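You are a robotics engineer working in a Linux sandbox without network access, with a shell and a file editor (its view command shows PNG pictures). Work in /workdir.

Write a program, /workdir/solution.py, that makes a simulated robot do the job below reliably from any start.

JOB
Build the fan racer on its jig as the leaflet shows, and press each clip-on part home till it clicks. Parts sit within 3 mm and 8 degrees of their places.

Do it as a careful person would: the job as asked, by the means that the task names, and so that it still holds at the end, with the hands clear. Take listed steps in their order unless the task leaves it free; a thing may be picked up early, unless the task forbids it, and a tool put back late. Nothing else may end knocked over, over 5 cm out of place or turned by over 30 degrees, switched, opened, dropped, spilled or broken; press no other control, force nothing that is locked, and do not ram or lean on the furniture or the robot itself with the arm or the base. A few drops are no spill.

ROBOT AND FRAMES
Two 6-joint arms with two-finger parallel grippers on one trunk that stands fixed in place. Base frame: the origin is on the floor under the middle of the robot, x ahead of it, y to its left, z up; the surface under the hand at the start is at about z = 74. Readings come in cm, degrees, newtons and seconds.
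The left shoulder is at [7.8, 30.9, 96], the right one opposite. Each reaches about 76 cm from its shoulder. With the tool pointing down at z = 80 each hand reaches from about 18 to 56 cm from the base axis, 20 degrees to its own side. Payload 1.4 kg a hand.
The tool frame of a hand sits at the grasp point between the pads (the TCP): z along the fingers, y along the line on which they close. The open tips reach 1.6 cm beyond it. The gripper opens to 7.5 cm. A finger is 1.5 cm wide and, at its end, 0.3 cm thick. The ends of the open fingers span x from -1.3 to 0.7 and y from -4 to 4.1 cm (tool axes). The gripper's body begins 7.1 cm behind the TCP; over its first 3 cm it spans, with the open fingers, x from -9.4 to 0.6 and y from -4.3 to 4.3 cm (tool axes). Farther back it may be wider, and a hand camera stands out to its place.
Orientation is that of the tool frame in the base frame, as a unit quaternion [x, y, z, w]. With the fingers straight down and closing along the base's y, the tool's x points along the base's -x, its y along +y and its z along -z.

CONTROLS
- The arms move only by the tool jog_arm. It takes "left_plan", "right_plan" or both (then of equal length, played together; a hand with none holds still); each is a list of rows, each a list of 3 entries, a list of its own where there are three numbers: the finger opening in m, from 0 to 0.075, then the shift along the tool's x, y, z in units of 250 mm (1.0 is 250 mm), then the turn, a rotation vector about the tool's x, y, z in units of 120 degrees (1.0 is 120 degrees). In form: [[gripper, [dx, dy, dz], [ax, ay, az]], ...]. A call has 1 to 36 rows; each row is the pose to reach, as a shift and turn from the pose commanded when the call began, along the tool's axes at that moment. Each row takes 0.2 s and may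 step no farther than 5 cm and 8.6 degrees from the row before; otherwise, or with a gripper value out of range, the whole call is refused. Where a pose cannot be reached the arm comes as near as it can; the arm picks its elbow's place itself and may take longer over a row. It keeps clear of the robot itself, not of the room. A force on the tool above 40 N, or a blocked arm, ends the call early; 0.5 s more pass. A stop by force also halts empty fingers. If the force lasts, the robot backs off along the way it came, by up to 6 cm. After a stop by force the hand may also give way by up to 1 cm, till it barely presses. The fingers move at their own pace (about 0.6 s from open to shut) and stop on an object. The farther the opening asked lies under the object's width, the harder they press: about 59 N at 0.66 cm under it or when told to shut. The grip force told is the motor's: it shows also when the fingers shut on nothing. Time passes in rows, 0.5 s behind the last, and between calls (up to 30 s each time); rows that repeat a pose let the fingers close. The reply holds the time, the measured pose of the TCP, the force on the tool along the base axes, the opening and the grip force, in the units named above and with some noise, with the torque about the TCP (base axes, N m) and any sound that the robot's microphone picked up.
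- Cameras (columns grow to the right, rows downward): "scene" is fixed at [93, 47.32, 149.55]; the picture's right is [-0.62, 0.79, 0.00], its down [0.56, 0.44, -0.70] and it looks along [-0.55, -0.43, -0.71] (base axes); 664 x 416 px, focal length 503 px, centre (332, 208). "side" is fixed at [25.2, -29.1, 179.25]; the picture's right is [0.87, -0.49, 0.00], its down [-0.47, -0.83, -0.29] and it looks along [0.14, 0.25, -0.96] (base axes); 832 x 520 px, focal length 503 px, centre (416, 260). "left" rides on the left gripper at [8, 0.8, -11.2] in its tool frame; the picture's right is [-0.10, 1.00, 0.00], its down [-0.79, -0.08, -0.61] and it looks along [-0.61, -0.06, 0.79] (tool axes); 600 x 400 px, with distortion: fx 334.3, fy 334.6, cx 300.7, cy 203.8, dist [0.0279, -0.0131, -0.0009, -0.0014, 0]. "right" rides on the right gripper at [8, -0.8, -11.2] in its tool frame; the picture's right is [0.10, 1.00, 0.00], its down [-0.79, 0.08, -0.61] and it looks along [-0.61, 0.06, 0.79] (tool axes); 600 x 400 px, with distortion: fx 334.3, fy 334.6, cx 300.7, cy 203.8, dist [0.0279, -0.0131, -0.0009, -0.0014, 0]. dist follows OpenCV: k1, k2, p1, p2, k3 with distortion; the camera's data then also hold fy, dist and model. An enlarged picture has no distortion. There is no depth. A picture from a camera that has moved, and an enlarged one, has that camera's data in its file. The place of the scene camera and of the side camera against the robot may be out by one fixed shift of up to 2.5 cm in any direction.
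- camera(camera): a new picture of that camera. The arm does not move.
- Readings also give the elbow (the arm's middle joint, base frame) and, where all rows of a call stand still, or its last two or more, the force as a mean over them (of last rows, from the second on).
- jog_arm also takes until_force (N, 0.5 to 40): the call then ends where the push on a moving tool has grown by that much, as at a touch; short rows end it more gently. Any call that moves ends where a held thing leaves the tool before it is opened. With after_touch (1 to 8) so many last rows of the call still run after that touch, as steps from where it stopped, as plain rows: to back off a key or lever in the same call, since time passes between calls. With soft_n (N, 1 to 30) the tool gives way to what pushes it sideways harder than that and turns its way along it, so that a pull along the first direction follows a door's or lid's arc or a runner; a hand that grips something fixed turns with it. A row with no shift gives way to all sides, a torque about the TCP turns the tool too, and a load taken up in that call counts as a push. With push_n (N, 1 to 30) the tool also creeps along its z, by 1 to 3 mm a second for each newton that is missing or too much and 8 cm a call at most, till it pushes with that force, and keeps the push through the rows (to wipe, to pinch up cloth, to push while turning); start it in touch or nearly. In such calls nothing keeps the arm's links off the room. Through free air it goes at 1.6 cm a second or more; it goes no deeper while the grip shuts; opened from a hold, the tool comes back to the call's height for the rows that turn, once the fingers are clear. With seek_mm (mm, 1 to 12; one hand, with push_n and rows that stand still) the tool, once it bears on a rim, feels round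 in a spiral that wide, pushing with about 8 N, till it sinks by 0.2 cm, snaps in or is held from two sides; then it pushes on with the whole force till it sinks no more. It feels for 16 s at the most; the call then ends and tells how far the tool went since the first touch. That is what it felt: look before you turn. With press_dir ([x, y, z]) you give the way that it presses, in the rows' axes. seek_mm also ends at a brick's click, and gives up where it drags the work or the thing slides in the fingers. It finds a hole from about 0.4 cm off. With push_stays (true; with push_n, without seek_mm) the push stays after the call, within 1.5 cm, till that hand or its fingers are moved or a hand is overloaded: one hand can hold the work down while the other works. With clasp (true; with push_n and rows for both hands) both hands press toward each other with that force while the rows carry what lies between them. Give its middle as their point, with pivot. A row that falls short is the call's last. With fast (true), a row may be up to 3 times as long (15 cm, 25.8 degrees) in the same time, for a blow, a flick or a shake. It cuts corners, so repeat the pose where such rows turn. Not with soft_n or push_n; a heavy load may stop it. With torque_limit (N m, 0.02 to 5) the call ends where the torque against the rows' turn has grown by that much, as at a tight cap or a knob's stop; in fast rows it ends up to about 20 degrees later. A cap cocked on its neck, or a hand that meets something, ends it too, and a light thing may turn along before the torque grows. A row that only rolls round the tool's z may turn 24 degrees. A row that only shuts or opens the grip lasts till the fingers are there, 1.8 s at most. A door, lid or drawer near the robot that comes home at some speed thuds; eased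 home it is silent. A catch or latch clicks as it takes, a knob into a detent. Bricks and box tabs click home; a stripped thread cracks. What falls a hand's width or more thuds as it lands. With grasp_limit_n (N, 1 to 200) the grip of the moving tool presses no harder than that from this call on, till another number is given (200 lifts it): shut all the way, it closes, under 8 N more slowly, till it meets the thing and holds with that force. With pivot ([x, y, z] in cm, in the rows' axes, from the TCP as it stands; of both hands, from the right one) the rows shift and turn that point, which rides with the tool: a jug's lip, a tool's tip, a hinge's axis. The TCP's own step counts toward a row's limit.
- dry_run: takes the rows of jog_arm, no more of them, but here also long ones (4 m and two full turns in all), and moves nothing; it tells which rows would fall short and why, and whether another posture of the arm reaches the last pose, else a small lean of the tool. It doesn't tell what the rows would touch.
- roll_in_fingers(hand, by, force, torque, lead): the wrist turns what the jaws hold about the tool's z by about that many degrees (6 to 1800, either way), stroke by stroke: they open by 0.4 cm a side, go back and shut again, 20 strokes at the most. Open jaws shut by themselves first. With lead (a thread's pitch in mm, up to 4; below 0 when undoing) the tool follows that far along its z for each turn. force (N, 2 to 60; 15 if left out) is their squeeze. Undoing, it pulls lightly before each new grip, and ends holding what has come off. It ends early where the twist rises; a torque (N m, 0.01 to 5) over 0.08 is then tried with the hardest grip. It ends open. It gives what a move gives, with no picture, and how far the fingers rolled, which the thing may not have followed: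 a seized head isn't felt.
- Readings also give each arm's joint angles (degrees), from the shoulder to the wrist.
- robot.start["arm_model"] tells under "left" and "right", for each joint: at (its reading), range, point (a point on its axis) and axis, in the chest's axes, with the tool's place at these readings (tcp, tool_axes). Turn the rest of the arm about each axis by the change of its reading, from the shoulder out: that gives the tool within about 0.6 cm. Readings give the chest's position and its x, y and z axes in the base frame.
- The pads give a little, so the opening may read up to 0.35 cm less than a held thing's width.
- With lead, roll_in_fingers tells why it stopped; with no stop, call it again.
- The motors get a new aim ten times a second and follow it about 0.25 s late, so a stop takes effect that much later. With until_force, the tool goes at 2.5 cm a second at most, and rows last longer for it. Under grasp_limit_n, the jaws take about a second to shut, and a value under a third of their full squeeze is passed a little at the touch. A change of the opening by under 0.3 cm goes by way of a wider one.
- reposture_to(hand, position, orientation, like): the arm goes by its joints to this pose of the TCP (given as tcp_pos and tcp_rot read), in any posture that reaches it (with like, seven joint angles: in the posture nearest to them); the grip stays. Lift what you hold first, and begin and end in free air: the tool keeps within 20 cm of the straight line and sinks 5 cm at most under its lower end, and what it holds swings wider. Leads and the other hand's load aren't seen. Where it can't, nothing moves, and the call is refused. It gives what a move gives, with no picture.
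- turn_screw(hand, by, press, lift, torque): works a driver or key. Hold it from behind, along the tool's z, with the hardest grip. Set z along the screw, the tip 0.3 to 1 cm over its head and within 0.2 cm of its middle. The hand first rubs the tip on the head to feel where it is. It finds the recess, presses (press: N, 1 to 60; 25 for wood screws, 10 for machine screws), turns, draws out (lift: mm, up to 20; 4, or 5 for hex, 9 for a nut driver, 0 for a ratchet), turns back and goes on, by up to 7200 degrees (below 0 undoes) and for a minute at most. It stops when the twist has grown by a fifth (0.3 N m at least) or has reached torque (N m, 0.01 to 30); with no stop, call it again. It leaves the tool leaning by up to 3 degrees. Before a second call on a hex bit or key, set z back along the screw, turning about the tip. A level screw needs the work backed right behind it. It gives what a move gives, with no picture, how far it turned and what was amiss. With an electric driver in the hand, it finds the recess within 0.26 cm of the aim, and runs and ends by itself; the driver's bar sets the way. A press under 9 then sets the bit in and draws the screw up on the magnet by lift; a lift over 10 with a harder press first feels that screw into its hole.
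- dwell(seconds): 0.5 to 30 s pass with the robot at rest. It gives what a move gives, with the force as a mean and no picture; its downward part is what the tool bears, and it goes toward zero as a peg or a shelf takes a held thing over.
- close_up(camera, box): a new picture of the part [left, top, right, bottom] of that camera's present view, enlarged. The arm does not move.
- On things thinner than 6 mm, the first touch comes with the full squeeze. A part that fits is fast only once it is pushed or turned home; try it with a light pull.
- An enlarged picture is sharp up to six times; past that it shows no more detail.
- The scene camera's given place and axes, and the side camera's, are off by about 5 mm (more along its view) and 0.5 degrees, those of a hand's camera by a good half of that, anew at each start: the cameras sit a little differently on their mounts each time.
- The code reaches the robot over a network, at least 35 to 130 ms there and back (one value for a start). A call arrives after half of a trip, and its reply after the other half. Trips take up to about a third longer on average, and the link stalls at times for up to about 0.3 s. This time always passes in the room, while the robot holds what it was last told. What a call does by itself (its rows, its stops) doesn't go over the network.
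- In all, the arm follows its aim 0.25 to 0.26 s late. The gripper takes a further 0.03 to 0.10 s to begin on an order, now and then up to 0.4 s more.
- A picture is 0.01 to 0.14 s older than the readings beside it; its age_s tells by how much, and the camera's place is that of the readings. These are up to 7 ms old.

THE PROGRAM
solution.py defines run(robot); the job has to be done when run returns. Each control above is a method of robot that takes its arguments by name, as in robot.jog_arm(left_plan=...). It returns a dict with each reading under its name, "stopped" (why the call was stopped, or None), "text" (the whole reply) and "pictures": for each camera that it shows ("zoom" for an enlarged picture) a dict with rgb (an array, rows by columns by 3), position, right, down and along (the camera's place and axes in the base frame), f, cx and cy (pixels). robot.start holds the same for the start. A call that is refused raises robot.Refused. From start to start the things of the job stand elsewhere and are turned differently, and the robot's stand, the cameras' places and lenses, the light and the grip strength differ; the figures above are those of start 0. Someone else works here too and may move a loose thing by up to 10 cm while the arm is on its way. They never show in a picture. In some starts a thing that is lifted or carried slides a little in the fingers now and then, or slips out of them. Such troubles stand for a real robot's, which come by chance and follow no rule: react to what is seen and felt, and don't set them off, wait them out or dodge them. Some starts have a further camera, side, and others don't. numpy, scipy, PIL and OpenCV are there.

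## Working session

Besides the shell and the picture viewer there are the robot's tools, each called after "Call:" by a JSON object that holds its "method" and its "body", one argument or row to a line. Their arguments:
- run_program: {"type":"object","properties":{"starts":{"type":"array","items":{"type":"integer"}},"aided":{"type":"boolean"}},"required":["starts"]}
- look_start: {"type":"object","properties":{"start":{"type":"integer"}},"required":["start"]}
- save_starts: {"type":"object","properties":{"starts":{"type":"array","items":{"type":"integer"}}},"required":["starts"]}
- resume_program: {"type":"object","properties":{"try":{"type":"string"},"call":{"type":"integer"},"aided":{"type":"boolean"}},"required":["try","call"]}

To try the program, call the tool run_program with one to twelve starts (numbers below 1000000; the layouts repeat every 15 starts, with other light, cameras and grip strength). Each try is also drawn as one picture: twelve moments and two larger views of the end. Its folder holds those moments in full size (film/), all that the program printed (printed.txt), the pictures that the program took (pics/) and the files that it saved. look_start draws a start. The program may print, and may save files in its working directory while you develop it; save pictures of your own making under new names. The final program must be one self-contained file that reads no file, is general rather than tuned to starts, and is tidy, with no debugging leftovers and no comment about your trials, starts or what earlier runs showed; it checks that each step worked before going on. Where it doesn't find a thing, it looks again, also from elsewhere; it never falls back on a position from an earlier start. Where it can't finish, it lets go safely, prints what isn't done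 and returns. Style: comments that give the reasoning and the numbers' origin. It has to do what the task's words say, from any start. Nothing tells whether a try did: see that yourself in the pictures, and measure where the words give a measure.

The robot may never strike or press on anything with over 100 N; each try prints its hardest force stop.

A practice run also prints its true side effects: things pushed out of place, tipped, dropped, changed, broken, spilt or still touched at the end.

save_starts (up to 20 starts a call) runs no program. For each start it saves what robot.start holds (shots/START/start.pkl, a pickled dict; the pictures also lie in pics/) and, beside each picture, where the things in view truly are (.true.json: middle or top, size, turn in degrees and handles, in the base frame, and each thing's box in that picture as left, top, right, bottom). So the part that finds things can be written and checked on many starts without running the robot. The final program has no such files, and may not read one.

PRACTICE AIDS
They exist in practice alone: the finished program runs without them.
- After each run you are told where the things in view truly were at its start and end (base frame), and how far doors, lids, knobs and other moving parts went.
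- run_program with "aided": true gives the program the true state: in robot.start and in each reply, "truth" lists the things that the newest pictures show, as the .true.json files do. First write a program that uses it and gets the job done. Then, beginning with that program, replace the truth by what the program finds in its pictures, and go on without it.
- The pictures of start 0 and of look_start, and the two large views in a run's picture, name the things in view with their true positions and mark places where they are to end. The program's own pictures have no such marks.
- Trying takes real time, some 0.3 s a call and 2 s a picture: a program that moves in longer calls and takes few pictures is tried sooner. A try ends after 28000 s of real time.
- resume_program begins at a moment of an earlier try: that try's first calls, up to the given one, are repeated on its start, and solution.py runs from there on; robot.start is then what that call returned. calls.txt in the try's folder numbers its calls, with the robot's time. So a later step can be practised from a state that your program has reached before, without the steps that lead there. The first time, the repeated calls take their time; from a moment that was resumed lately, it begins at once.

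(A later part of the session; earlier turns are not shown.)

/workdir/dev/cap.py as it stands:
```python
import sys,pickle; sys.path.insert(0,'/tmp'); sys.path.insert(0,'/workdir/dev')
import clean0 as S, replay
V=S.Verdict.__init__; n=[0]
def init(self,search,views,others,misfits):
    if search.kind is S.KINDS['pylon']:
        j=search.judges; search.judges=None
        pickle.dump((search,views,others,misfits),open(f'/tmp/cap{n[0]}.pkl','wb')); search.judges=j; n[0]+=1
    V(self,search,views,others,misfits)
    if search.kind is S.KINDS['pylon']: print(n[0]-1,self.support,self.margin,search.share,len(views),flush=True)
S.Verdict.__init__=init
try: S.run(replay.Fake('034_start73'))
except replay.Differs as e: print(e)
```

```bash
cd /workdir && for d in runs/*_start13 runs/*_start28 runs/*_start43 runs/*_start58; do [ -f $d/log.txt ] && { echo == $d; cat $d/printed.txt | head -3; grep -n -A14 "STEP 10 pylon" $d/log.txt | cut -c1-230; }; done 2>/dev/null | tail -70; cat /tmp/cap.log; sed -n 140,400p src/e_plan.py
```

```text
== runs/026_start43
abort
101:STEP 10 pylon t=1229 cpu=258
102- inspect pylon 6 views sup 0.36 margin 0.00 at [ 19.7 -24.1   0.6] tilt 74 200
103- take right cost 17.0 w 3.60/5.9 weak 1.4 tilt 28 [0.65 0.06 1] [0.62 0.06 1] g3.58/12 g3.52/58 off 0.08 sup 0.48 in hand 0.6,0.1,0.1° -0.01,0.04,-0.24 203
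104- h0.32 open +1.21 jump 0.04,0.04,0.04 set down at [-6.  4.  1.] tilt 74 sup 0.48 0.6,0.0,-0.2° -0.00,-0.11,0.01 205
105- inspect pylon 3 views sup 0.54 margin 0.05 at [-6.   5.8  1.8] tilt 74 208
106- take right cost 8.3 w 4.52/6.8 weak 1.2 tilt 8 <pop jog_arm t=1339.3>   (astray) [ 52.38  71.85  26.06  64.4  -14.3  -31.92] [ 55.    76.43  15.17  87.08  -6.6  -30.66]
107- TROUBLE the arm was stopped: stopped in row 5 (right hand): the force on the tool passed its limit at 40 N (the readings are from after the stop); the commanded pose is now the measured one 208
108- touch keeper right 0.2 at [-0.  -0.   1.5] z [-0.2  0.1 -1. ] 0.03,0.20,2.00 210
109- touch jumper right 0.2 at [0. 0. 2.] z [-0.2  0.1 -1. ] 0.05,-0.11,1.31 212
110- touch strap right 0.2 at [-0.   0.   2.2] z [-0.1  0.2 -1. ] 2.23,0.35,2.58 214
111- touch keeper right 0.2 at [-0.  -0.   1.5] z [-0.2  0.1 -1. ] -0.10,-0.09,1.85 216
112- touch jumper right 0.2 at [0. 0. 2.] z [-0.2  0.1 -1. ] -0.09,-0.10,1.35 218
113- touch strap right 0.2 at [-0.   0.   2.2] z [-0.1  0.2 -1. ] 2.23,0.30,2.52 220
114- touch keeper right 0.3 at [ 0.  -0.   1.5] z [-0.2  0.1 -1. ] 0.09,-0.01,1.11 222
115- touch bumper right 0.6 at [ 0.  -0.1  1.3] z [-0.4  0.2 -0.9] -0.37,0.23,0.87 224
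== runs/029_start43
Not fitted: propeller, fin, guard
9 of 9 fitted clips are home. The last mishap: the propeller can't be gripped where it lies
73:STEP 10 pylon t=886 cpu=93
74- inspect pylon 6 views sup 0.33 margin 0.01 at [ 19.7 -24.1   0.5] tilt 74 162
75- take right cost 11.7 w 3.60/5.9 weak 1.4 tilt 22 [0.65 0.12 1] [0.66 0.14 1] g3.56/12 g3.52/56 off 0.14 sup 0.47 in hand 0.3,-0.7,0.4° 0.06,-0.10,0.19 165
76- (noslid 0.32>0.29 0.29 16) h0.32 open +1.21 jump 0.08,0.15,0.24 set down at [-6. -3.  1.] tilt 74 sup 0.53 0.3,0.4,-1.2° -0.31,-0.34,-0.01 167
77- inspect pylon 4 views sup 0.52 margin 0.06 at [-7.2 -1.7  1.8] tilt 74 171
78- take right cost 5.5 w 4.52/6.8 weak 1.5 tilt 38 [0.63 0.09 0] [0.56 0.08 0] g4.5/12 g4.44/57 off 0.07 sup 0.50 in hand -0.1,-1.2,-0.2° -0.00,-0.03,0.05 174
79- h0.56  in [0. 0.] h0.43 h0.43 (-0.02,0.08) <snap jog_arm t=1027.7> F0:0.03,-0.01,-0.02 HOME 177
80- open +1.21 jump -0.01,-0.01,0.01 end 0.54 accept 0.04 0.4 0.1,0.2,0.3° -0.01,-0.02,0.03 178
81- TRUE | pylo 6.62,-0.02,2.00 t0 y-90.0
82-STEP 11 motor t=1031 cpu=119
83- inspect motor 2 views sup 0.54 margin 0.19 at [ 10.  -30.8   1.4] tilt 1 180
84- take right cost 8.2 w 2.76/5.1 weak 3.1 tilt 5 [0.45 0.03 1] [0.47 0.03 1] g2.72/8 g2.64/57 off 0.13 sup 0.42 in hand 0.1,1.2,1.1° -0.11,-0.01,0.31 183
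85- h0.59  in [0. 0.] h0.49 h0.50 (0.12,-0.14) h0.47 (0.08,-0.20) h0.55 (0.06,-0.07) h0.52 (0.02,-0.03) F0:-0.02,0.03,0.08 snug 0.18,-0.12,-0.10 HOME 189
86- open +1.21 jump -0.02,0.06,-0.16 end 0.28 accept 0.32 2.6 -2.6,-2.5,-0.5° -0.13,0.22,0.20 190
87-   (unlocked 0.10/196 0.01/61 doubt 0.9) 191
== runs/030_start58
The fan racer is built.
63:STEP 10 pylon t=1049 cpu=359
64- inspect pylon 6 views sup 0.37 margin 0.00 at [ 19.7 -24.1   0.6] tilt 74 129
65- take right cost 11.9 w 3.60/5.9 weak 1.4 tilt 22 [0.55 0.16 0] [0.56 0.11 0] g3.57/12 g3.53/57 off 0.16 sup 0.41 in hand 0.8,-0.5,0.4° 0.05,0.10,0.27 132
66- h0.37 open +1.21 jump 0.01,0.14,0.28 set down at [-6. -1.  1.] tilt 74 sup 0.60 0.7,0.2,-1.1° -0.19,-0.27,-0.01 134
67- inspect pylon 5 views sup 0.45 margin 0.04 at [-7.1  0.4  1.8] tilt 74 139
68- take right cost 5.6 w 4.52/6.8 weak 1.5 tilt 38 [0.49 0.06 0] [0.46 0.03 0] g4.51/12 g4.44/57 off 0.09 sup 0.44 in hand 0.2,-0.3,-0.6° -0.01,0.03,0.01 142
69- h0.58  in [0. 0.] h0.45 h0.45 (0.11,-0.01) h0.41 (-0.03,-0.02) <snap jog_arm t=1220.2> F0:-0.04,-0.04,-0.06 HOME 146
70- open +1.21 jump -0.02,-0.02,0.01 end 0.56 accept 0.04 0.6 0.1,0.2,-0.5° -0.02,-0.03,0.03 147
71-STEP 11 motor t=1224 cpu=383
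72-   (astray 0.73) [-10.  39.  87.  30.  -3.  39.] [-0.2  0.9  0.1  0.   0.3  0.2]
73- inspect motor 2 views sup 0.55 margin 0.18 at [ 10.  -30.8   1.4] tilt 1 149
74- take right cost 8.3 w 2.76/5.1 weak 3.1 tilt 5 [0.49 0.04 1] [0.49 0.03 1] g2.69/13 g2.62/57 off 0.12 sup 0.47 in hand -0.0,0.3,0.2° 0.05,-0.00,-0.05 152
75-   (astray 0.62) [ 33.  55.  50.  68.  -7. -52.] [-0.   0.2 -0.4  0.5 -0.2  0. ]
76- h0.60  in [0. 0.] h0.54 h0.54 (0.03,0.02) F0:0.07,-0.01,-0.06 snug 0.26,-0.20,-0.20 HOME 155
77- open +1.21 jump -0.08,-0.11,0.04 end 0.20 accept 0.20 1.3 0.3,1.3,-0.3° 0.14,0.13,0.05 156
    return found


def propeller_grasps():
    """The propeller has no two faces to pinch, so it is held by its rim, from above whichever way up it lies.
    On its post the fingers reach well under the blades; should it lie on the mat, they can only skim that."""
    found, over = [], shift(0, 0, 1) @ turn(turn(EZ, 7.6)[:3, 0], 180)     # turned over about a blade, only its hub differs

    def add(frame, way, tilt, heel, touch, width, weakness):
        """The frame's x runs from the one finger to the other, and the fingers lean about it toward their
        slanting edges. These end in the heel, and the heel and the touch are points in that frame."""
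        lean = turn(EZ, 90 - 90 * way) @ turn(EX, tilt) @ pose(np.array([EY, EX, -EZ]).T)
        tool = shift(*heel) @ lean @ shift(0.58, 0, -TIP)
        for side in (np.eye(4), over):
            found.append((side @ frame @ tool, apply(side @ frame, touch), width, weakness, len(found)))

    # Firmest is one finger on a blade's tip and the other across the two other blades, its slanting edge nearly flat.
    for way, tilt in product(BOTH, (32, 36, 40, 44)):
        low = min(-0.1, (0.5 if way > 0 else -0.1) - 4.2 * np.tan(rad(48 - tilt)))
        add(turn(EZ, 8 - 2 * way), way, tilt, (-0.6, 1.98 * way, low), (0, 0, 0.5), 5.5, 2)
    # The two edges of one blade can be come at from many more sides.
    for way, tilt in [(1, tilt) for tilt in range(-30, 41, 10)] + [(-1, tilt) for tilt in range(-70, -9, 10)]:
        for radius, weakness in ((2.0, 4.5), (2.35, 5.5)):
            blade = turn(EZ, 63.3) @ shift(radius, 0.175, 0.5) @ turn(EX, 17.7) @ turn(EZ, 90)
            add(blade, way, tilt, apply(turn(EZ, 90 - 90 * way) @ turn(EX, tilt), (0, -0.43, -0.7)), (0, 0, 0), 2.45, weakness)
    # The tips of two blades stand highest over the mat.
    for way, (tilt, low), deeper in product(BOTH, ((-12, 0.35), (0, 0.1), (12, 0.1)), (0, 0.35)):
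        add(turn(EZ, 35), way, tilt, (-0.1, 1.3 - 0.58 * way, low - deeper), (-0.1, 1.3, 0.5), 6.2, 7 - 2 * deeper)
    return found


def ring_grasps():
    """A guard that has fallen over is held by the wall of its ring, with one finger between two spokes. The
    fingers lean along the wall, so that they still come from above once it has been stood up."""
    found = []
    for between, face, way, tilt in product((30, 150), BOTH, BOTH, (-5, 10, 25, 38, 50)):
        wall = shift(0, 0, GUARD_MIDDLE) @ turn(EX, between) @ shift(0, 3.8, 0) @ turn(EY, 90 * face) @ turn(EZ, 90 - 90 * way)
        # The finger's wedge stands midway between the spokes, and its lower corner 2 mm over the ground.
        tip = shift(0.42 - tilt / 48, 0, 0.39 - 0.6 * abs(np.sin(rad(tilt)))) @ turn(EY, -tilt)
        found.append((wall @ tip @ shift(0, 0, -TIP), wall[:3, 3], RING_WALL, 8, -100 - len(found)))
    return found


def touches(shape, axes):
    """The poses, with some given axes in a shape's frame, in which the shut fingertips come down on its top;
    the points that they touch; and what speaks against each: a slope or a brink, and a lever to tip it."""
    line, spots = np.arange(-14, 14, 0.05), np.arange(-2.4, 2.5, 0.2)
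    top, cross = np.maximum(skyline(shape, np.eye(4), line, line), -20), cv2.getStructuringElement(cv2.MORPH_CROSS, (3, 3))
    tips = np.vstack([list(product(np.linspace(-0.58, 0.6, 9), np.linspace(-0.3, 0.3, 5), [TIP])), FINGER_POINTS]) - TIP * EZ
    found = [(np.zeros((0, 4, 4)), np.zeros((0, 3)), np.zeros(0))]
    for R in axes:
        points = (tips @ R.T).astype(np.float32)
        rows, columns = (np.round((spots[:, None] + points[:, k] - line[0]) / 0.05).astype(int) for k in (0, 1))
        lifts = top[rows[:, None], columns] - points[:, 2]
        lift = lifts.max(-1)
        middles, bearing = np.dstack([*np.meshgrid(spots, spots, indexing="ij"), lift]), lifts > lift[..., None] - 0.04
        touched = middles + bearing.astype(np.float32) @ points / bearing.sum(-1, keepdims=True)
        doubt = 12 * np.maximum(cv2.dilate(lift, cross) - lift, lift - cv2.erode(lift, cross)) + 1.5 * norm(touched[..., :2], axis=-1)
        good = (doubt < 7) & (lift > 0)
        tools = np.tile(pose(R), (good.sum(), 1, 1))
        tools[:, :3, 3] = middles[good] - TIP * R[:, 2]
        found.append((tools, touched[good], doubt[good]))
    return [np.concatenate(column) for column in zip(*found)]


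class Grasps:
    """The grasps of one kind of part, as arrays."""

    def __init__(self, kind):
        found = [grasp for pinch in KINDS[kind].pinches for grasp in pinch_grasps(FELT_SHAPES[kind], *pinch)]
        found += dict(propeller=propeller_grasps, guard=ring_grasps).get(kind, list)()
        self.tool, self.touch, self.width, self.weakness, family = (np.array(column, float) for column in zip(*found))
        self.family, self.alike = np.unique(family, return_inverse=True)[1], KINDS[kind].alike

    def blame(self, number):
        """A grasp that has failed would fail again, and so would those that come from within 15 degrees of it."""
        axes = (self.alike @ self.tool[number])[:, :3]
        like = (self.tool[:, :3, 2] @ axes[..., 2].T > 0.965) & (np.abs(self.tool[:, :3, 1] @ axes[..., 1].T) > 0.9)
        self.weakness += 2 * like.any(1)

    def best(self, costs, count):
        """The cheapest few grasps of each family, i.e. of each way to come at a pair of faces."""
        order = np.lexsort((costs, self.family))
        rank = np.arange(len(order)) - np.searchsorted(self.family[order], self.family[order])
        return order[(rank < count) & np.isfinite(costs[order])]


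def resting(shape, down):
    """The direction in a shape that ends up pointing down when it is let go with this one down."""
    planes = ConvexHull(shape.hull).equations
    weights = shape.skin[2].sum(0)
    depths = -planes @ np.r_[weights @ shape.skin[0] / weights.sum(), 1]
    for _ in range(12):     # it tips onto the facet that is under its middle, again and again
        down = planes[(planes[:, :3] @ down / depths).argmax(), :3]
    return down


def stances(arm, space, poses, alike, tools, widths, spare, away=None):
    """For each pose of a part and each grasp: the cost, and the number of the part's best look-alike.
    The tool stands off by away, or else 4 cm back."""
    frames, costs = (poses[:, None] @ alike).reshape(-1, 1, 4, 4), []
    for some in np.array_split(frames, min(len(frames) * len(tools) // 10000 + 1, len(frames))):
        world = (some @ tools).reshape(-1, 4, 4)
        off = 4 * world[:, :3, :3] @ BACK if away is None else away
        costs.append(stance_costs(arm, space, world, np.broadcast_to(widths, (len(some), len(tools))).ravel(), spare, off))
    costs = np.concatenate(costs).reshape(len(poses), len(alike), len(tools))
    return costs.min(1), costs.argmin(1)


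class Route:
    """The ways of one part to its seat. Where no grasp suits both the place where it lies and the seat,
    it is set down on the mat in between, turned or righted, and taken anew by either hand.
    With some points to keep from, it is only to be put aside. With askew, it is gripped as if it lay turned
    by that much, and the fingers, opened wider, are left to turn it their way."""
    DETOUR, TAKING_SPARE, PUTTING_SPARE = 4.0, 0.3, 0.15

    def __init__(self, arms, space, mat, part, grasps, seat, keep_from=(), askew=None):
        self.arms, self.space, self.mat, self.part, self.seat, self.keep_from = arms, space, mat, part, seat, keep_from
        self.kind, self.grasps, self.askew = KINDS[part.kind], grasps, askew
        self.lying, self.spare = (part.node.T, self.TAKING_SPARE) if askew is None else (part.node.T @ askew, 0.7)
        g = self.grasps
        self.taking = {arm: self.takes(arm, self.lying[None], g.tool, g.width, self.spare)[0][0] + g.weakness for arm in arms}
        self.seating = {arm: self.seats(arm, g.tool, g.width, g.touch)[0] + g.weakness for arm in arms}
        self.few = np.unique(np.concatenate([g.best(c, 1) for c in (g.weakness, *self.taking.values(), *self.seating.values())]))

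    def takes(self, arm, poses, tools, widths, spare=TAKING_SPARE):
        return stances(arm, self.space, poses, self.kind.alike, tools, widths, spare)

    def puts(self, arm, poses, tools, widths):
        return stances(arm, self.space, poses, self.kind.alike, tools, widths, self.PUTTING_SPARE, 3 * EZ)

    def seats(self, arm, tools, widths, touches):
        """The cost of seating the part with each of some grasps, and its pose then. Where the fingers have no room to
        go all the way, any part can be let go 3 mm short and be pressed home afterwards. A part that is held off its
        middle tends to tip as it is pressed, and one that is held high is aimed badly."""
        kind = self.kind
        endings = list(product(enumerate(kind.leans), ((0, 0), (kind.drop, 2) if kind.drop else (0.3, 8))))
        goals = np.array([self.seat @ lean for (_, lean), _ in endings])
        stops = goals @ [shift(0, 0, short) for _, (short, _) in endings]
        costs, spins = stances(arm, self.space, stops, kind.spins, tools, widths, self.PUTTING_SPARE, 3 * self.seat[:3, 2])
        if kind.snug:       # the fingers go along with it, and mustn't end wedged beside a peg
            snug = stops @ shift(0.05 * kind.snug, 0, 0)
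            costs = np.maximum(costs, np.minimum(stances(arm, self.space, snug, kind.spins, tools, widths, self.PUTTING_SPARE, 3 * EZ)[0], 30))
        costs += [[4 * (leant > 0) + dislike] for (leant, _), (_, dislike) in endings]
        leverage = norm(touches[:, :2], axis=1) * (0.6 if kind.clips else 0.2) + 0.15 * np.abs(touches[:, 2])
        return costs.min(0) + leverage, goals[costs.argmin(0)] @ kind.spins[np.choose(costs.argmin(0), spins)]

    def spots(self, count):
        """Some well spread places on the mat with room around them, as near as may be to both arms. The propeller goes
        with its hub just inside the mat's rim, best at a corner on the car's rear side: there the fingers get under its blades."""
        space, size = self.space, norm(self.part.shape.hull[:, :2], axis=1).max()
        heights = space.layers[0] / 100 - MAT_Z
        if self.part.kind == "propeller":
            corners = (MAT_HALF - 1) * [(-1, -1), (1, -1)]
            places = np.vstack([np.linspace(*corners, 31), *(np.linspace(corner, corner * (1, 0), 36) for corner in corners)])
            bare, dislike = heights < 0.1, norm(places[:, None] - corners, axis=-1).min(1)
        else:
            places = np.array(list(product(np.arange(-13, 14), np.arange(-34, 35))))
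            bare, dislike = np.abs(heights) < 0.1, np.abs(places + self.mat[:2, 3] - (40, 0)) @ (0.1, 0.05)
        places = apply(self.mat, np.pad(places, ((0, 0), (0, 1))))
        room = cv2.distanceTransform(bare.astype(np.uint8), cv2.DIST_L2, 5).ravel()[space.cells(places)] * space.CELL - size
        merit = np.where(room > 0.8, np.minimum(room, 3.5) - dislike, -np.inf)
        for point in self.keep_from:        # a tall part has to be out of reach of the hand's camera and wrist as well
            merit[norm(places - point, axis=1) < max(13, 11.5 + self.part.shape.hull[:, 2].max())] = -np.inf
        found = []
        while len(found) < count and np.isfinite(merit.max()):
            found.append(places[merit.argmax()])
            merit[norm(places - found[-1], axis=1) < 7] = -np.inf
        return found

    def postures(self):
        """The ways for the part to lie in between, each with the ways to be let go so that it falls that way.
        One regrasp turns it by a quarter at most, so from its back it goes by way of a side."""
        shape, down = self.part.shape, -self.part.node.T[2, :3]
        if down[2] < -0.7:
            return [(np.eye(4), [np.eye(4)])]
        downs = [-EZ]
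        for start in [down] + [s * axis for axis in (EX, EY) for s in BOTH if down[2] > 0.5]:
            if all(np.max(self.kind.alike[:, :3, :3] @ resting(shape, start) @ other) < 0.9 for other in downs):
                downs.append(resting(shape, start))
        found = []
        for side in downs:
            lying = pose(aligning(side, -EZ))
            leans = [turn(axis, 13 * s) @ lying for axis in (EX, EY) for s in BOTH
                     if resting(shape, -(turn(axis, 16 * s) @ lying)[2, :3]) @ side > 0.98]
            found.append((lying, [lying] + leans * bool(side @ down < 0.7)))
        return found

    @cached_property
    def rests(self):
        """Poses to let the part go in, the cost of going on from each, and that of going by one with each of the few grasps."""
        hull, g, postures = self.part.shape.hull, self.grasps, self.postures()
        stand = lambda T: shift(0, 0, -apply(T, hull)[:, 2].min()) @ T
        lying, let_go, falls_to, risks = [], [], [], []
        for spot, (posture, leans) in product(self.spots(6 if len(postures) < 3 else 3), postures):
            for yaw in turns(EZ, 12)[:max(12 // ((posture @ self.kind.alike @ inv(posture))[:, 2, 2] > 0.99).sum(), 1)]:
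                let_go += [shift(*spot) @ yaw @ stand(lean) for lean in leans]
                falls_to += [len(lying)] * len(leans)
                risks += [self.DETOUR] + [self.DETOUR + 2] * (len(leans) - 1)
                lying.append(shift(*spot) @ yaw @ stand(posture))
        lying, let_go = np.reshape(lying, (-1, 4, 4)), np.reshape(let_go, (-1, 4, 4))
        few = g.tool[self.few], g.width[self.few]
        taking = {arm: self.takes(arm, lying, *few)[0] + g.weakness[self.few] for arm in self.arms}
        putting = {arm: self.puts(arm, let_go, *few)[0] for arm in self.arms}
        via = dict.fromkeys(self.arms, np.inf)
        for _ in range(len(postures) + 1):
            values = np.min([(taking[arm] + np.minimum(self.seating[arm][self.few], via[arm])).min(1) for arm in self.arms], 0)
            values = np.minimum(values, 60)[falls_to] + risks       # a dead end is still a place to put it
            via = {arm: (putting[arm] + values[:, None]).min(0, initial=np.inf) for arm in self.arms}
        return let_go, values, via

    @cached_property
    def start(self):
        """The best way to take the part up: the cost of the whole way, the arm and the grasp's number."""
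        totals = {arm: self.taking[arm] + (np.inf if len(self.keep_from) else self.seating[arm]) for arm in self.arms}
        least = self.hardship + min(c.min() for c in self.seating.values())
        if np.isfinite(self.hardship) and not min(c.min() for c in totals.values()) < least + self.DETOUR + 2:
            for arm, total in totals.items():
                total[self.few] = np.minimum(total[self.few], self.taking[arm][self.few] + self.rests[2][arm])
        arm = min(totals, key=lambda a: totals[a].min())
        return totals[arm].min(), arm, totals[arm].argmin()

    @property
    def hardship(self):
        """The cost of the easiest grasp where the part lies."""
        return min(costs.min() for costs in self.taking.values())

    @property
    def direct(self):
        cost, arm, number = self.start
        return np.isclose(cost, self.taking[arm][number] + self.seating[arm][number])

    @cached_property
    def facing(self):
        """The look-alike of the lying part that this grasp goes for."""
        _, arm, number = self.start
        return self.kind.alike[self.takes(arm, self.lying[None], self.grasps.tool[[number]], self.grasps.width[number], self.spare)[1].item()]

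    @property
    def first_stance(self):
        return self.lying @ self.facing @ self.grasps.tool[self.start[2]]

    def goal(self, arm, tool, number, to_seat=True):
        """Where to bring the part when a grasp has the tool at this pose in it: its pose there, and whether
        that is the seat. None if there is no place for it."""
        g = self.grasps
        cost, seat = (a[0] for a in self.seats(arm, tool[None], g.width[number], g.touch[[number]]))
        cost = cost + g.weakness[number] if to_seat and not len(self.keep_from) else np.inf
        if not cost < min(c.min() for c in self.seating.values()) + self.DETOUR + 3:
            let_go, values, _ = self.rests
            # Fingers that reach under the part have to let it fall a little way.
            let_go, values = np.vstack([let_go, shift(0, 0, 0.8) @ let_go]), np.r_[values, values + 30]
            costs, alike = (a[:, 0] for a in self.puts(arm, let_go, tool[None], g.width[number]))
            if (costs + values).min(initial=np.inf) + 1 + self.DETOUR * self.part.detours < cost:
                best = (costs + values).argmin()
                return let_go[best] @ self.kind.alike[alike[best]], False
        return (seat, True) if np.isfinite(cost) else None
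```

```bash
cd /workdir && sleep 20; cat /tmp/cap.log; ls -la /tmp/cap*.pkl; sed -n '/^class Fit/,/^def /p' src/c_fit.py | head -170
```

```text
class Fit:
    """Fits all free nodes of some views and things at once, searching ever closer (reaches, in cm at
    the thing) to where the last round left the edges."""

    def __init__(self, views, things, reaches=(0.5, 0.25, 0.12, 0.06), tie=None, spacing=7):
        nodes = [v.eye for v in views] + [t.node for t in things] + ([tie.carrier, tie.rider] if tie else [])
        self.nodes = [n for n in dict.fromkeys(nodes) if n.free]
        self.tie = tie
        for reach in reaches:
            self.marks = []
            for view, thing in product(views, things):
                if thing.weight and (view.eye.free or thing.node.free or not self.nodes):
                    sparse = spacing if thing.node.free else 2 * spacing
                    self.marks.append(Marks(view, things, thing, sparse))
                    if thing.lines is not None and reach < 1.6:     # farther off, one line passes for the next
                        self.marks.append(Marks(view, things, thing, sparse, printed=True))
            self.marks = [m for m in self.marks if m.count]
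            for m in self.marks:
                m.reach = int(np.clip(reach * np.median(m.scale), 3, 60))
                m.search(m.reach)
            for narrowing in (1, 0.5, 0.25, 0.15):
                self.improve(narrowing)

    def span(self, node):
        k = 6 * self.nodes.index(node)
        return slice(k, k + 6)

    def improve(self, narrowing):
        """One Gauss-Newton step, in which edges that are far off count for little."""
        n = 6 * len(self.nodes)
        H, g = np.zeros((n, n)), np.zeros(n)
        for node in self.nodes:
            H[self.span(node), self.span(node)] += node.firmness
            g[self.span(node)] += node.firmness @ gap(node.prior, node.T)
        for m in self.marks:
            error, slope, points = m.errors()
            noise = m.noise()
            m.agreed = m.score / (1 + (error / np.maximum(2.5 * noise, narrowing * m.reach)) ** 2) ** 2
            J = np.zeros((m.count, n))
            for node, sign in ((m.thing.node, 1), (m.view.eye, -1)):
                if node.free:
                    J[:, self.span(node)] += sign * np.c_[np.cross(points - node.T[:3, 3], slope), slope]
            weighted = J.T * (m.agreed * m.trust / noise ** 2)
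            H, g = H + weighted @ J, g + weighted @ error
        if self.tie:
            error, J = self.tie_terms()
            H, g = H + J.T @ self.tie.firmness @ J, g - J.T @ self.tie.firmness @ error
        self.spread = np.linalg.inv(H)
        step = self.spread @ g
        for node in self.nodes:
            node.T = nudged(node.T, step[self.span(node)])
            node.spread = self.spread[self.span(node), self.span(node)]

    def tie_terms(self):
        error, by_carrier, by_rider = self.tie.terms()
        J = np.zeros((6, 6 * len(self.nodes)))
        for node, by in ((self.tie.carrier, by_carrier), (self.tie.rider, by_rider)):
            if node.free:
                J[:, self.span(node)] = by
        return error, J

    def support(self, thing=None, view=None, printed=False):
        """The share of the expected edges that was found in its place, how many were expected, and their weight."""
        chosen = [m for m in self.marks
                  if thing in (None, m.thing) and view in (None, m.view) and m.printed == printed]
        total = sum(m.trust.sum() for m in chosen)
        return sum((m.agreed * m.trust).sum() for m in chosen) / max(total, 1e-6), sum(m.count for m in chosen), total


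def mat_tint(view, things):
ls: cannot access '/tmp/cap*.pkl': No such file or directory
```

```bash
cd /workdir && for i in $(seq 1 60); do [ -f /tmp/cap4.pkl ] && break; sleep 3; done; cat /tmp/cap.log; ls -la /tmp/cap*.pkl; ps aux | grep cap.py | head -2
```

```text
0 0.3768655312732902 0.026048362548792392 0.39928157666734854 2
1 0.08688961191075269 0.001472008355712734 0.2775079409042415 3
2 0.4037594033213419 0.02547557947834972 0.406413194573109 4
3 0.40770351528184506 0.03530013406703125 0.4946218858299239 5
-rw-r--r-- 1 agent agent 35278607 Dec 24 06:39 /tmp/cap0.pkl
-rw-r--r-- 1 agent agent 44500093 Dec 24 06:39 /tmp/cap1.pkl
-rw-r--r-- 1 agent agent 53721572 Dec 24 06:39 /tmp/cap2.pkl
-rw-r--r-- 1 agent agent 56584755 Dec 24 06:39 /tmp/cap3.pkl
-rw-r--r-- 1 agent agent 59447946 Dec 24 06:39 /tmp/cap4.pkl
agent     4139  0.0  0.0   4320  2608 ?        S    06:39   0:00 grep cap.py
```

```bash
cd /workdir && cat /tmp/cap.log; sed -n 66,135p runs/034_start74/log.txt | cut -c1-260; grep -c "pop" runs/034_start*/log.txt; sed -n 36,47p runs/034_start86/log.txt | cut -c1-250
```

```text
0 0.3768655312732902 0.026048362548792392 0.39928157666734854 2
1 0.08688961191075269 0.001472008355712734 0.2775079409042415 3
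2 0.4037594033213419 0.02547557947834972 0.406413194573109 4
3 0.40770351528184506 0.03530013406703125 0.4946218858299239 5
4 0.08662320284285419 0.00752315525336214 0.4138711245751263 6
5 0.14399809603943722 0.005368331792142217 0.29343850311414316 2
 take right cost 15.4 w 1.50/3.8 weak 4.5 tilt 35 [0.56 0.22 4] [0.53 0.10 3] <regain> g1.39/10 g1.35/55 off 0.15 sup 0.26 in hand -0.1,0.2,-0.2° -0.02,0.06,-0.02 142
 h0.24  in [0. 0.] h0.25 (noslid 0.26>0.31 0.33 2) h0.26 (0.02,-0.06) F0:0.03,-0.02,0.18 <snap jog_arm t=948.0> F3:0.03,0.09,0.08 HOME 145
 open +1.20 jump 0.01,0.03,-0.01 end 0.44 accept 0.13 3.4 -3.3,-1.0,-0.2° 0.02,-0.08,0.10 146
STEP 10 pylon t=954 cpu=95
 inspect pylon 2 views sup 0.59 margin 0.08 at [ 13.9 -39.3   1.3] tilt 22 148
 take right cost 11.4 w 4.52/6.8 weak 1.4 tilt 37   (unlocked 0.91/11 0.00/0 doubt 1.1) 149
 [0.57 0.01 0]   (unlocked 0.95/15 0.00/0 doubt 1.1) 150
 [0.57 0.03 0] g4.5/12 g4.46/53 off 0.13 sup 0.49 in hand 0.3,-0.3,-0.2° -0.00,-0.00,-0.15 151
 h0.45 open +1.21 jump 0.21,0.01,0.16 set down at [ -9. -10.   0.] tilt 0 sup 0.61 -0.0,-0.1,0.3° -0.11,-0.15,0.02 153
 take right cost 4.7 w 4.20/6.5 weak 1.5 tilt 24 [0.63 0.04 0] [0.59 0.04 0] g4.18/11 g4.12/52 off 0.10 sup 0.54 in hand -0.5,0.6,0.2° -0.10,-0.01,0.02 156
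 h0.45  in [0. 0.] h0.46 h0.51 (0.01,0.03) <snap jog_arm t=1045.6> F0:-0.02,-0.08,-0.03 HOME 159
 open +1.21 jump 0.02,0.01,-0.00 end 0.45 accept 0.08 0.6 -0.2,0.5,-0.2° -0.05,-0.02,0.06 160
STEP 11 motor t=1050 cpu=107
 inspect motor 2 views sup 0.49 margin 0.18 at [ 10.  -30.7   1.4] tilt 1 162
 take right cost 13.7 w 4.37/6.7 weak 6.2 tilt 30 [0.52 0.03 0] [0.49 0.03 1] g3.76/11 g3.72/52 off 0.15 sup 0.34 in hand 0.3,2.8,6.7° -0.15,0.17,-0.22 165
 (noslid 0.29>0.34 0.15 5) h0.29  in [0. 0.] (noslid 0.38>0.39 0.23 5) h0.38 (noslid 0.39>0.49 0.18 6) h0.39 (0.14,-0.24) (noslid 0.40>0.43 0.21 5) h0.40 (0.11,-0.06) (noslid 0.38>0.43 0.23 4) h0.38 (0.01,-0.04) F0:0.03,-0.11,-0.16 snug 0.23,-0.16,-0.30 HOME 1
 open +1.20 jump 0.01,0.00,0.01 end 0.46 accept 0.21 1.7 -3.0,0.7,-1.5° 0.01,-0.21,0.02 171
 gauge 0.41 -1.0,0.5,-1.7° 0.02,-0.14,0.01 175
STEP 12 clamp t=1158 cpu=118
 inspect clamp 2 views sup 0.69 margin 1.00 at [-12.6 -30.7   1.5] tilt 0 177
 take right cost 4.6 w 4.20/6.5 weak 1.1 tilt 24 [0.73 0.02 0] [0.63 0.04 1] g4.16/11 g4.1/52 off 0.16 sup 0.44 in hand -0.2,0.8,0.2° -0.00,0.02,0.08 180
 h0.37  in [0. 0.] h0.36 h0.38 (-0.07,-0.19) h0.33 (0.20,-0.13) h0.36 (0.05,-0.13) h0.36 (0.04,-0.09) <snap, pop jog_arm t=1250.2> F0:-0.04,0.09,0.15 HOME 186
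 open +1.21 jump -0.00,0.01,0.02 end 0.47 accept 0.10 0.8 0.1,0.5,-0.6° -0.02,-0.03,0.09 187
 touch pylon right 7.6 at [1.2 1.9 4. ] z [-0.1  0.2 -1. ] <regain> -0.32,1.58,1.45 189
 touch clamp right 0.4 at [-0.  0.  3.] z [ 0.1  0.2 -1. ] 0.05,-0.11,-0.28 F3:0.51,-1.20,-1.85 191
 touch keeper right 0.8 at [0.  0.  1.5] z [ 0.   0.6 -0.8] 0.01,-0.03,-0.07 F3:0.01,-0.07,-0.17 F6:0.01,-0.12,-0.30 193
 touch pylon right 7.6 at [1.2 1.9 4. ] z [-0.1  0.2 -1. ] 0.04,-0.14,-0.39 F4:0.56,-2.28,-2.58 195
 touch clamp right 0.4 at [-0.  0.  3.] z [ 0.1  0.2 -1. ] 0.01,-0.08,-0.12 F4:0.63,-1.41,-2.12 197
 touch keeper right 0.8 at [0.  0.  1.5] z [ 0.   0.6 -0.8] -0.13,0.08,0.07 F4:-0.15,-0.02,-0.19 F8:-0.20,-0.08,-0.40 F12:-0.17,-0.21,-0.59 199
 touch jumper right 0.5 at [0.1 0.  2. ] z [-0.1  0.5 -0.9] 0.07,-0.06,-0.05 F4:0.04,-0.15,-0.22 F8:0.06,-0.27,-0.43 F12:0.08,-0.31,-0.55 201
 touch strap right 0.6 at [-0.1 -0.   2.2] z [-0.1  0.5 -0.9] -0.08,0.06,0.05 F4:0.02,-0.08,-0.30 F8:0.04,-0.15,-0.47 F12:0.12,-0.26,-0.60 203
 touch keeper right 0.7 at [-0.1  0.1  1.5] z [-0.2  0.4 -0.9] -0.14,0.07,0.12 F4:-0.12,-0.10,-0.20 F8:-0.15,-0.24,-0.41 F12:-0.06,-0.36,-0.60 205
 touch lamp right 0.9 at [0.  0.  1.8] z [-0.5  0.5 -0.8] -0.12,0.21,0.16 F3:0.07,0.25,-0.32 F6:0.13,0.27,-0.53 207
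 touch lamp right 0.8 at [0.1 0.1 1.8] z [-0.3  0.3 -0.9] 0.07,-0.05,0.01 F3:0.07,-0.04,-0.13 <pop jog_arm t=1460.1> F6:0.02,-0.11,-0.31 209
 touch bumper right 1.5 at [-0.2  0.1  1.3] z [-0.3  0.6 -0.8] <snap jog_arm t=1472.0> 0.11,-0.16,-0.08 F4:0.17,-0.23,-0.26 F8:0.22,-0.31,-0.43 F12:0.22,-0.31,-0.45 211
 inspect pylon 5 views sup 0.07 margin 0.00 at [ 8.9 -6.8  2. ] tilt 4 216
   LOST pylon [ 4.52 -5.58  3.4 ]
 TROUBLE the pylon isn't where it was thought to be 216 
STEP 10 pylon t=1518 cpu=156
survey 13: 6 views [] missing ['pylon']
   (astray 0.68) [ 37.  43.  72.  63. -45. -90.] [ 0.4  0.7 -0.1 -0.6 -1.  -0.4]
survey 100: 18 views  missing ['pylon']
 TROUBLE no pylon is to be found 240 
   (astray 0.64) [  3.  29.  98.  47. -37. -70.] [ 0.4  0.6  0.  -0.5 -0.9 -0.6]
   (astray 0.64) [ 31.  35.  91.  38. -30. -85.] [ 0.2  0.1  0.6 -1.  -0.6 -0.8]
survey 100: 17 views  missing []
   (astray 0.59) [-35.  51.  72.  14. -14.  86.] [-0.5 -1.  -0.  -0.4  0.6 -0.3]
 inspect pylon 6 views sup 0.34 margin 0.03 at [ 8.6 -6.8  2.5] tilt 96 263
 take right cost 22.2 w 4.52/6.8 weak 1.4 tilt 30 [0.63 0.10 3] (shown 7.5) [0.48 0.05 3] g4.5/11 g4.46/52 off 0.01 sup 0.61 in hand 0.5,1.3,1.3° 0.06,0.04,-0.06 266
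 (noslid 0.45>0.45 0.14 8) h0.45 open +1.21 jump 0.14,-0.01,0.07 set down at [-9. -3.  1.] tilt 74 sup 0.36 -2.1,-1.9,0.2° -0.40,0.53,0.12 268
 inspect pylon 6 views sup 0.38 margin 0.02 at [-10.4  -0.7   2.1] tilt 90 274
 take right cost 10.0 w 4.52/6.8 weak 2.2 tilt 42   (astray 0.62) [ 63.  72.  42.  88. -35. -51.] [ 0.2  0.6  0.5 -0.7 -0.7 -0.4]
 [0.41 0.03 0] [0.45 0.04 1] g4.5/11 g4.45/52 off 0.05 sup 0.44 in hand 1.0,0.3,-1.0° -0.02,-0.09,-0.04 277
   (astray 0.50) [-10.  32. 110.  41.  25.  77.] [-0.1  0.4 -0.8 -0.   1.   0.3]
 h0.46 open +0.77 jump 0.03,-0.05,-0.02 set down at [ -9. -17.   1.] tilt 74 sup 0.13 -1.3,-4.9,4.4° -0.25,-0.18,-0.42 279
 inspect pylon 6 views sup 0.38 margin 0.02 at [ -9.4 -19.7   2.1] tilt 90 285
 take right cost 10.2 w 4.52/6.3 weak 2.5 tilt 30 [0.44 0.03 1] [0.53 0.03 1] g4.5/11 g4.45/52 off 0.16 sup 0.45 in hand 0.8,0.0,0.7° 0.03,-0.07,-0.17 288
   (astray 1.16) [ 31.  30. 119. -26. -27.  16.] [ 0.3  0.  -1.1 -0.4 -0.3 -0.1]
 h0.52  in [0. 0.] h0.47 <regain> h0.56 (0.27,-0.32) h0.51 (0.21,-0.37) h0.54 (0.10,-0.30) h0.55 (0.14,-0.39) F0:-0.05,-0.05,0.14 F3:-0.04,-0.11,0.05 <snap jog_arm t=2096.1> F6:-0.15,-0.31,-0.12 HOME 294
 open +1.21 jump 0.12,0.10,-0.04 end 0.53 accept 0.06 0.7 0.6,-0.0,0.5° -0.03,0.05,0.01 295
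STEP 13 propeller t=2101 cpu=215
 inspect propeller 2 views sup 0.63 margin 0.12 at [  0.  -30.5   1.5] tilt 0 297
 aside guard
 inspect guard 2 views sup 0.57 margin 0.20 at [ -0.5 -22.    4.2] tilt 0 299
 take right cost 11.6 w 1.18/3.5 weak 1.4 tilt 6 [0.68 0.08 0] [0.70 0.07 0] g1.16/22 g1.1/55 off 0.16 sup 0.52 in hand 0.7,0.4,0.6° 0.03,0.07,-0.00 302
 h0.64 open +1.21 jump -0.07,0.00,0.07 set down at [-8.  7.  0.] tilt 0 sup 0.70 0.1,-0.2,0.4° -0.21,-0.23,0.00 304
 gauge 0.35 -0.1,0.4,0.2° -0.02,0.18,0.03 308
 take right cost 8.3 w 5.50/7.5 weak 2.0 tilt 44 [0.59 0.02 1] [0.56 0.01 1] g5.45/11 g5.4/53 off 0.25 sup 0.47 in hand -0.5,1.6,0.4° 0.09,-0.28,-0.14 311
 h0.41 touch clamp left 2.4 at [0.1 0.1 3. ] z [ 0.6  0.3 -0.8] 0.05,0.09,0.26 <pop jog_arm t=2232.9> -0.07,0.04,-0.21 -0.04,-0.07,-0.42 holds [1.5 0.7 8.5] 314
  in [0. 0.] h0.39 h0.41 (0.13,0.18) h0.40 (-0.13,-0.04) <regain> h0.39 (-0.30,-0.22) h0.39 (-0.33,-0.17) F0:0.01,-0.42,0.94 F3:0.05,-0.38,0.96 miss 319
runs/034_start72/log.txt:2
runs/034_start73/log.txt:0
runs/034_start74/log.txt:4
runs/034_start75/log.txt:0
runs/034_start76/log.txt:2
runs/034_start78/log.txt:7
runs/034_start80/log.txt:4
runs/034_start83/log.txt:3
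runs/034_start85/log.txt:1
runs/034_start86/log.txt:2
 take left cost 22.6 w 2.64/4.9 weak 1.7 tilt 6 [0.50 0.06 0] [0.44 0.08 1] g2.56/12 g2.5/56 off 0.13 sup 0.35 in hand 0.5,-0.1,-0.5° -0.02,-0.06,-0.05 81
 h0.42 open +1.21 jump 0.01,0.12,0.24 set down at [-9. 25.  0.] tilt 0 sup 0.51 0.0,-0.0,0.4° -0.18,0.02,-0.02 83
 take right cost 16.8 w 2.64/4.9 weak 2.1 tilt 48   (astray 0.97) [ 43.  42.  94.  -0.  15. -13.] [ 0.3  0.6 -0.2 -0.7  0.3 -0.4]
 [0.02 0.26 0] TROUBLE the battery doesn't lie as it did 84 
 inspect battery 2 views None 86
   LOST battery [-9.27 24.77  0.84]
 TROUBLE the battery isn't where it was thought to be 86 
survey 13: 4 views [('battery', [-11.0, 17.0])] missing []
 inspect battery 2 views sup 0.55 margin 0.33 at [-11.   16.8   0.8] tilt 0 92
 take right cost 20.7 w 2.64/4.9 weak 4.1 tilt 48 [0.49 0.14 0] [0.49 0.12 1] g2.53/11 g2.46/56 off 0.11 sup 0.44 in hand -0.1,0.5,2.4° 0.10,0.16,-0.10 95
 h0.40  in [0. 0.] h0.41 h0.37 (0.07,-0.21) h0.40 (-0.00,-0.08) F0:-0.00,0.16,0.27 snug -0.47,-0.07,-0.02 HOME 99
 open +1.21 jump -0.03,-0.02,-0.02 end 0.45 accept 0.14 0.9 -0.2,0.8,-0.4° -0.14,-0.01,-0.03 100
```

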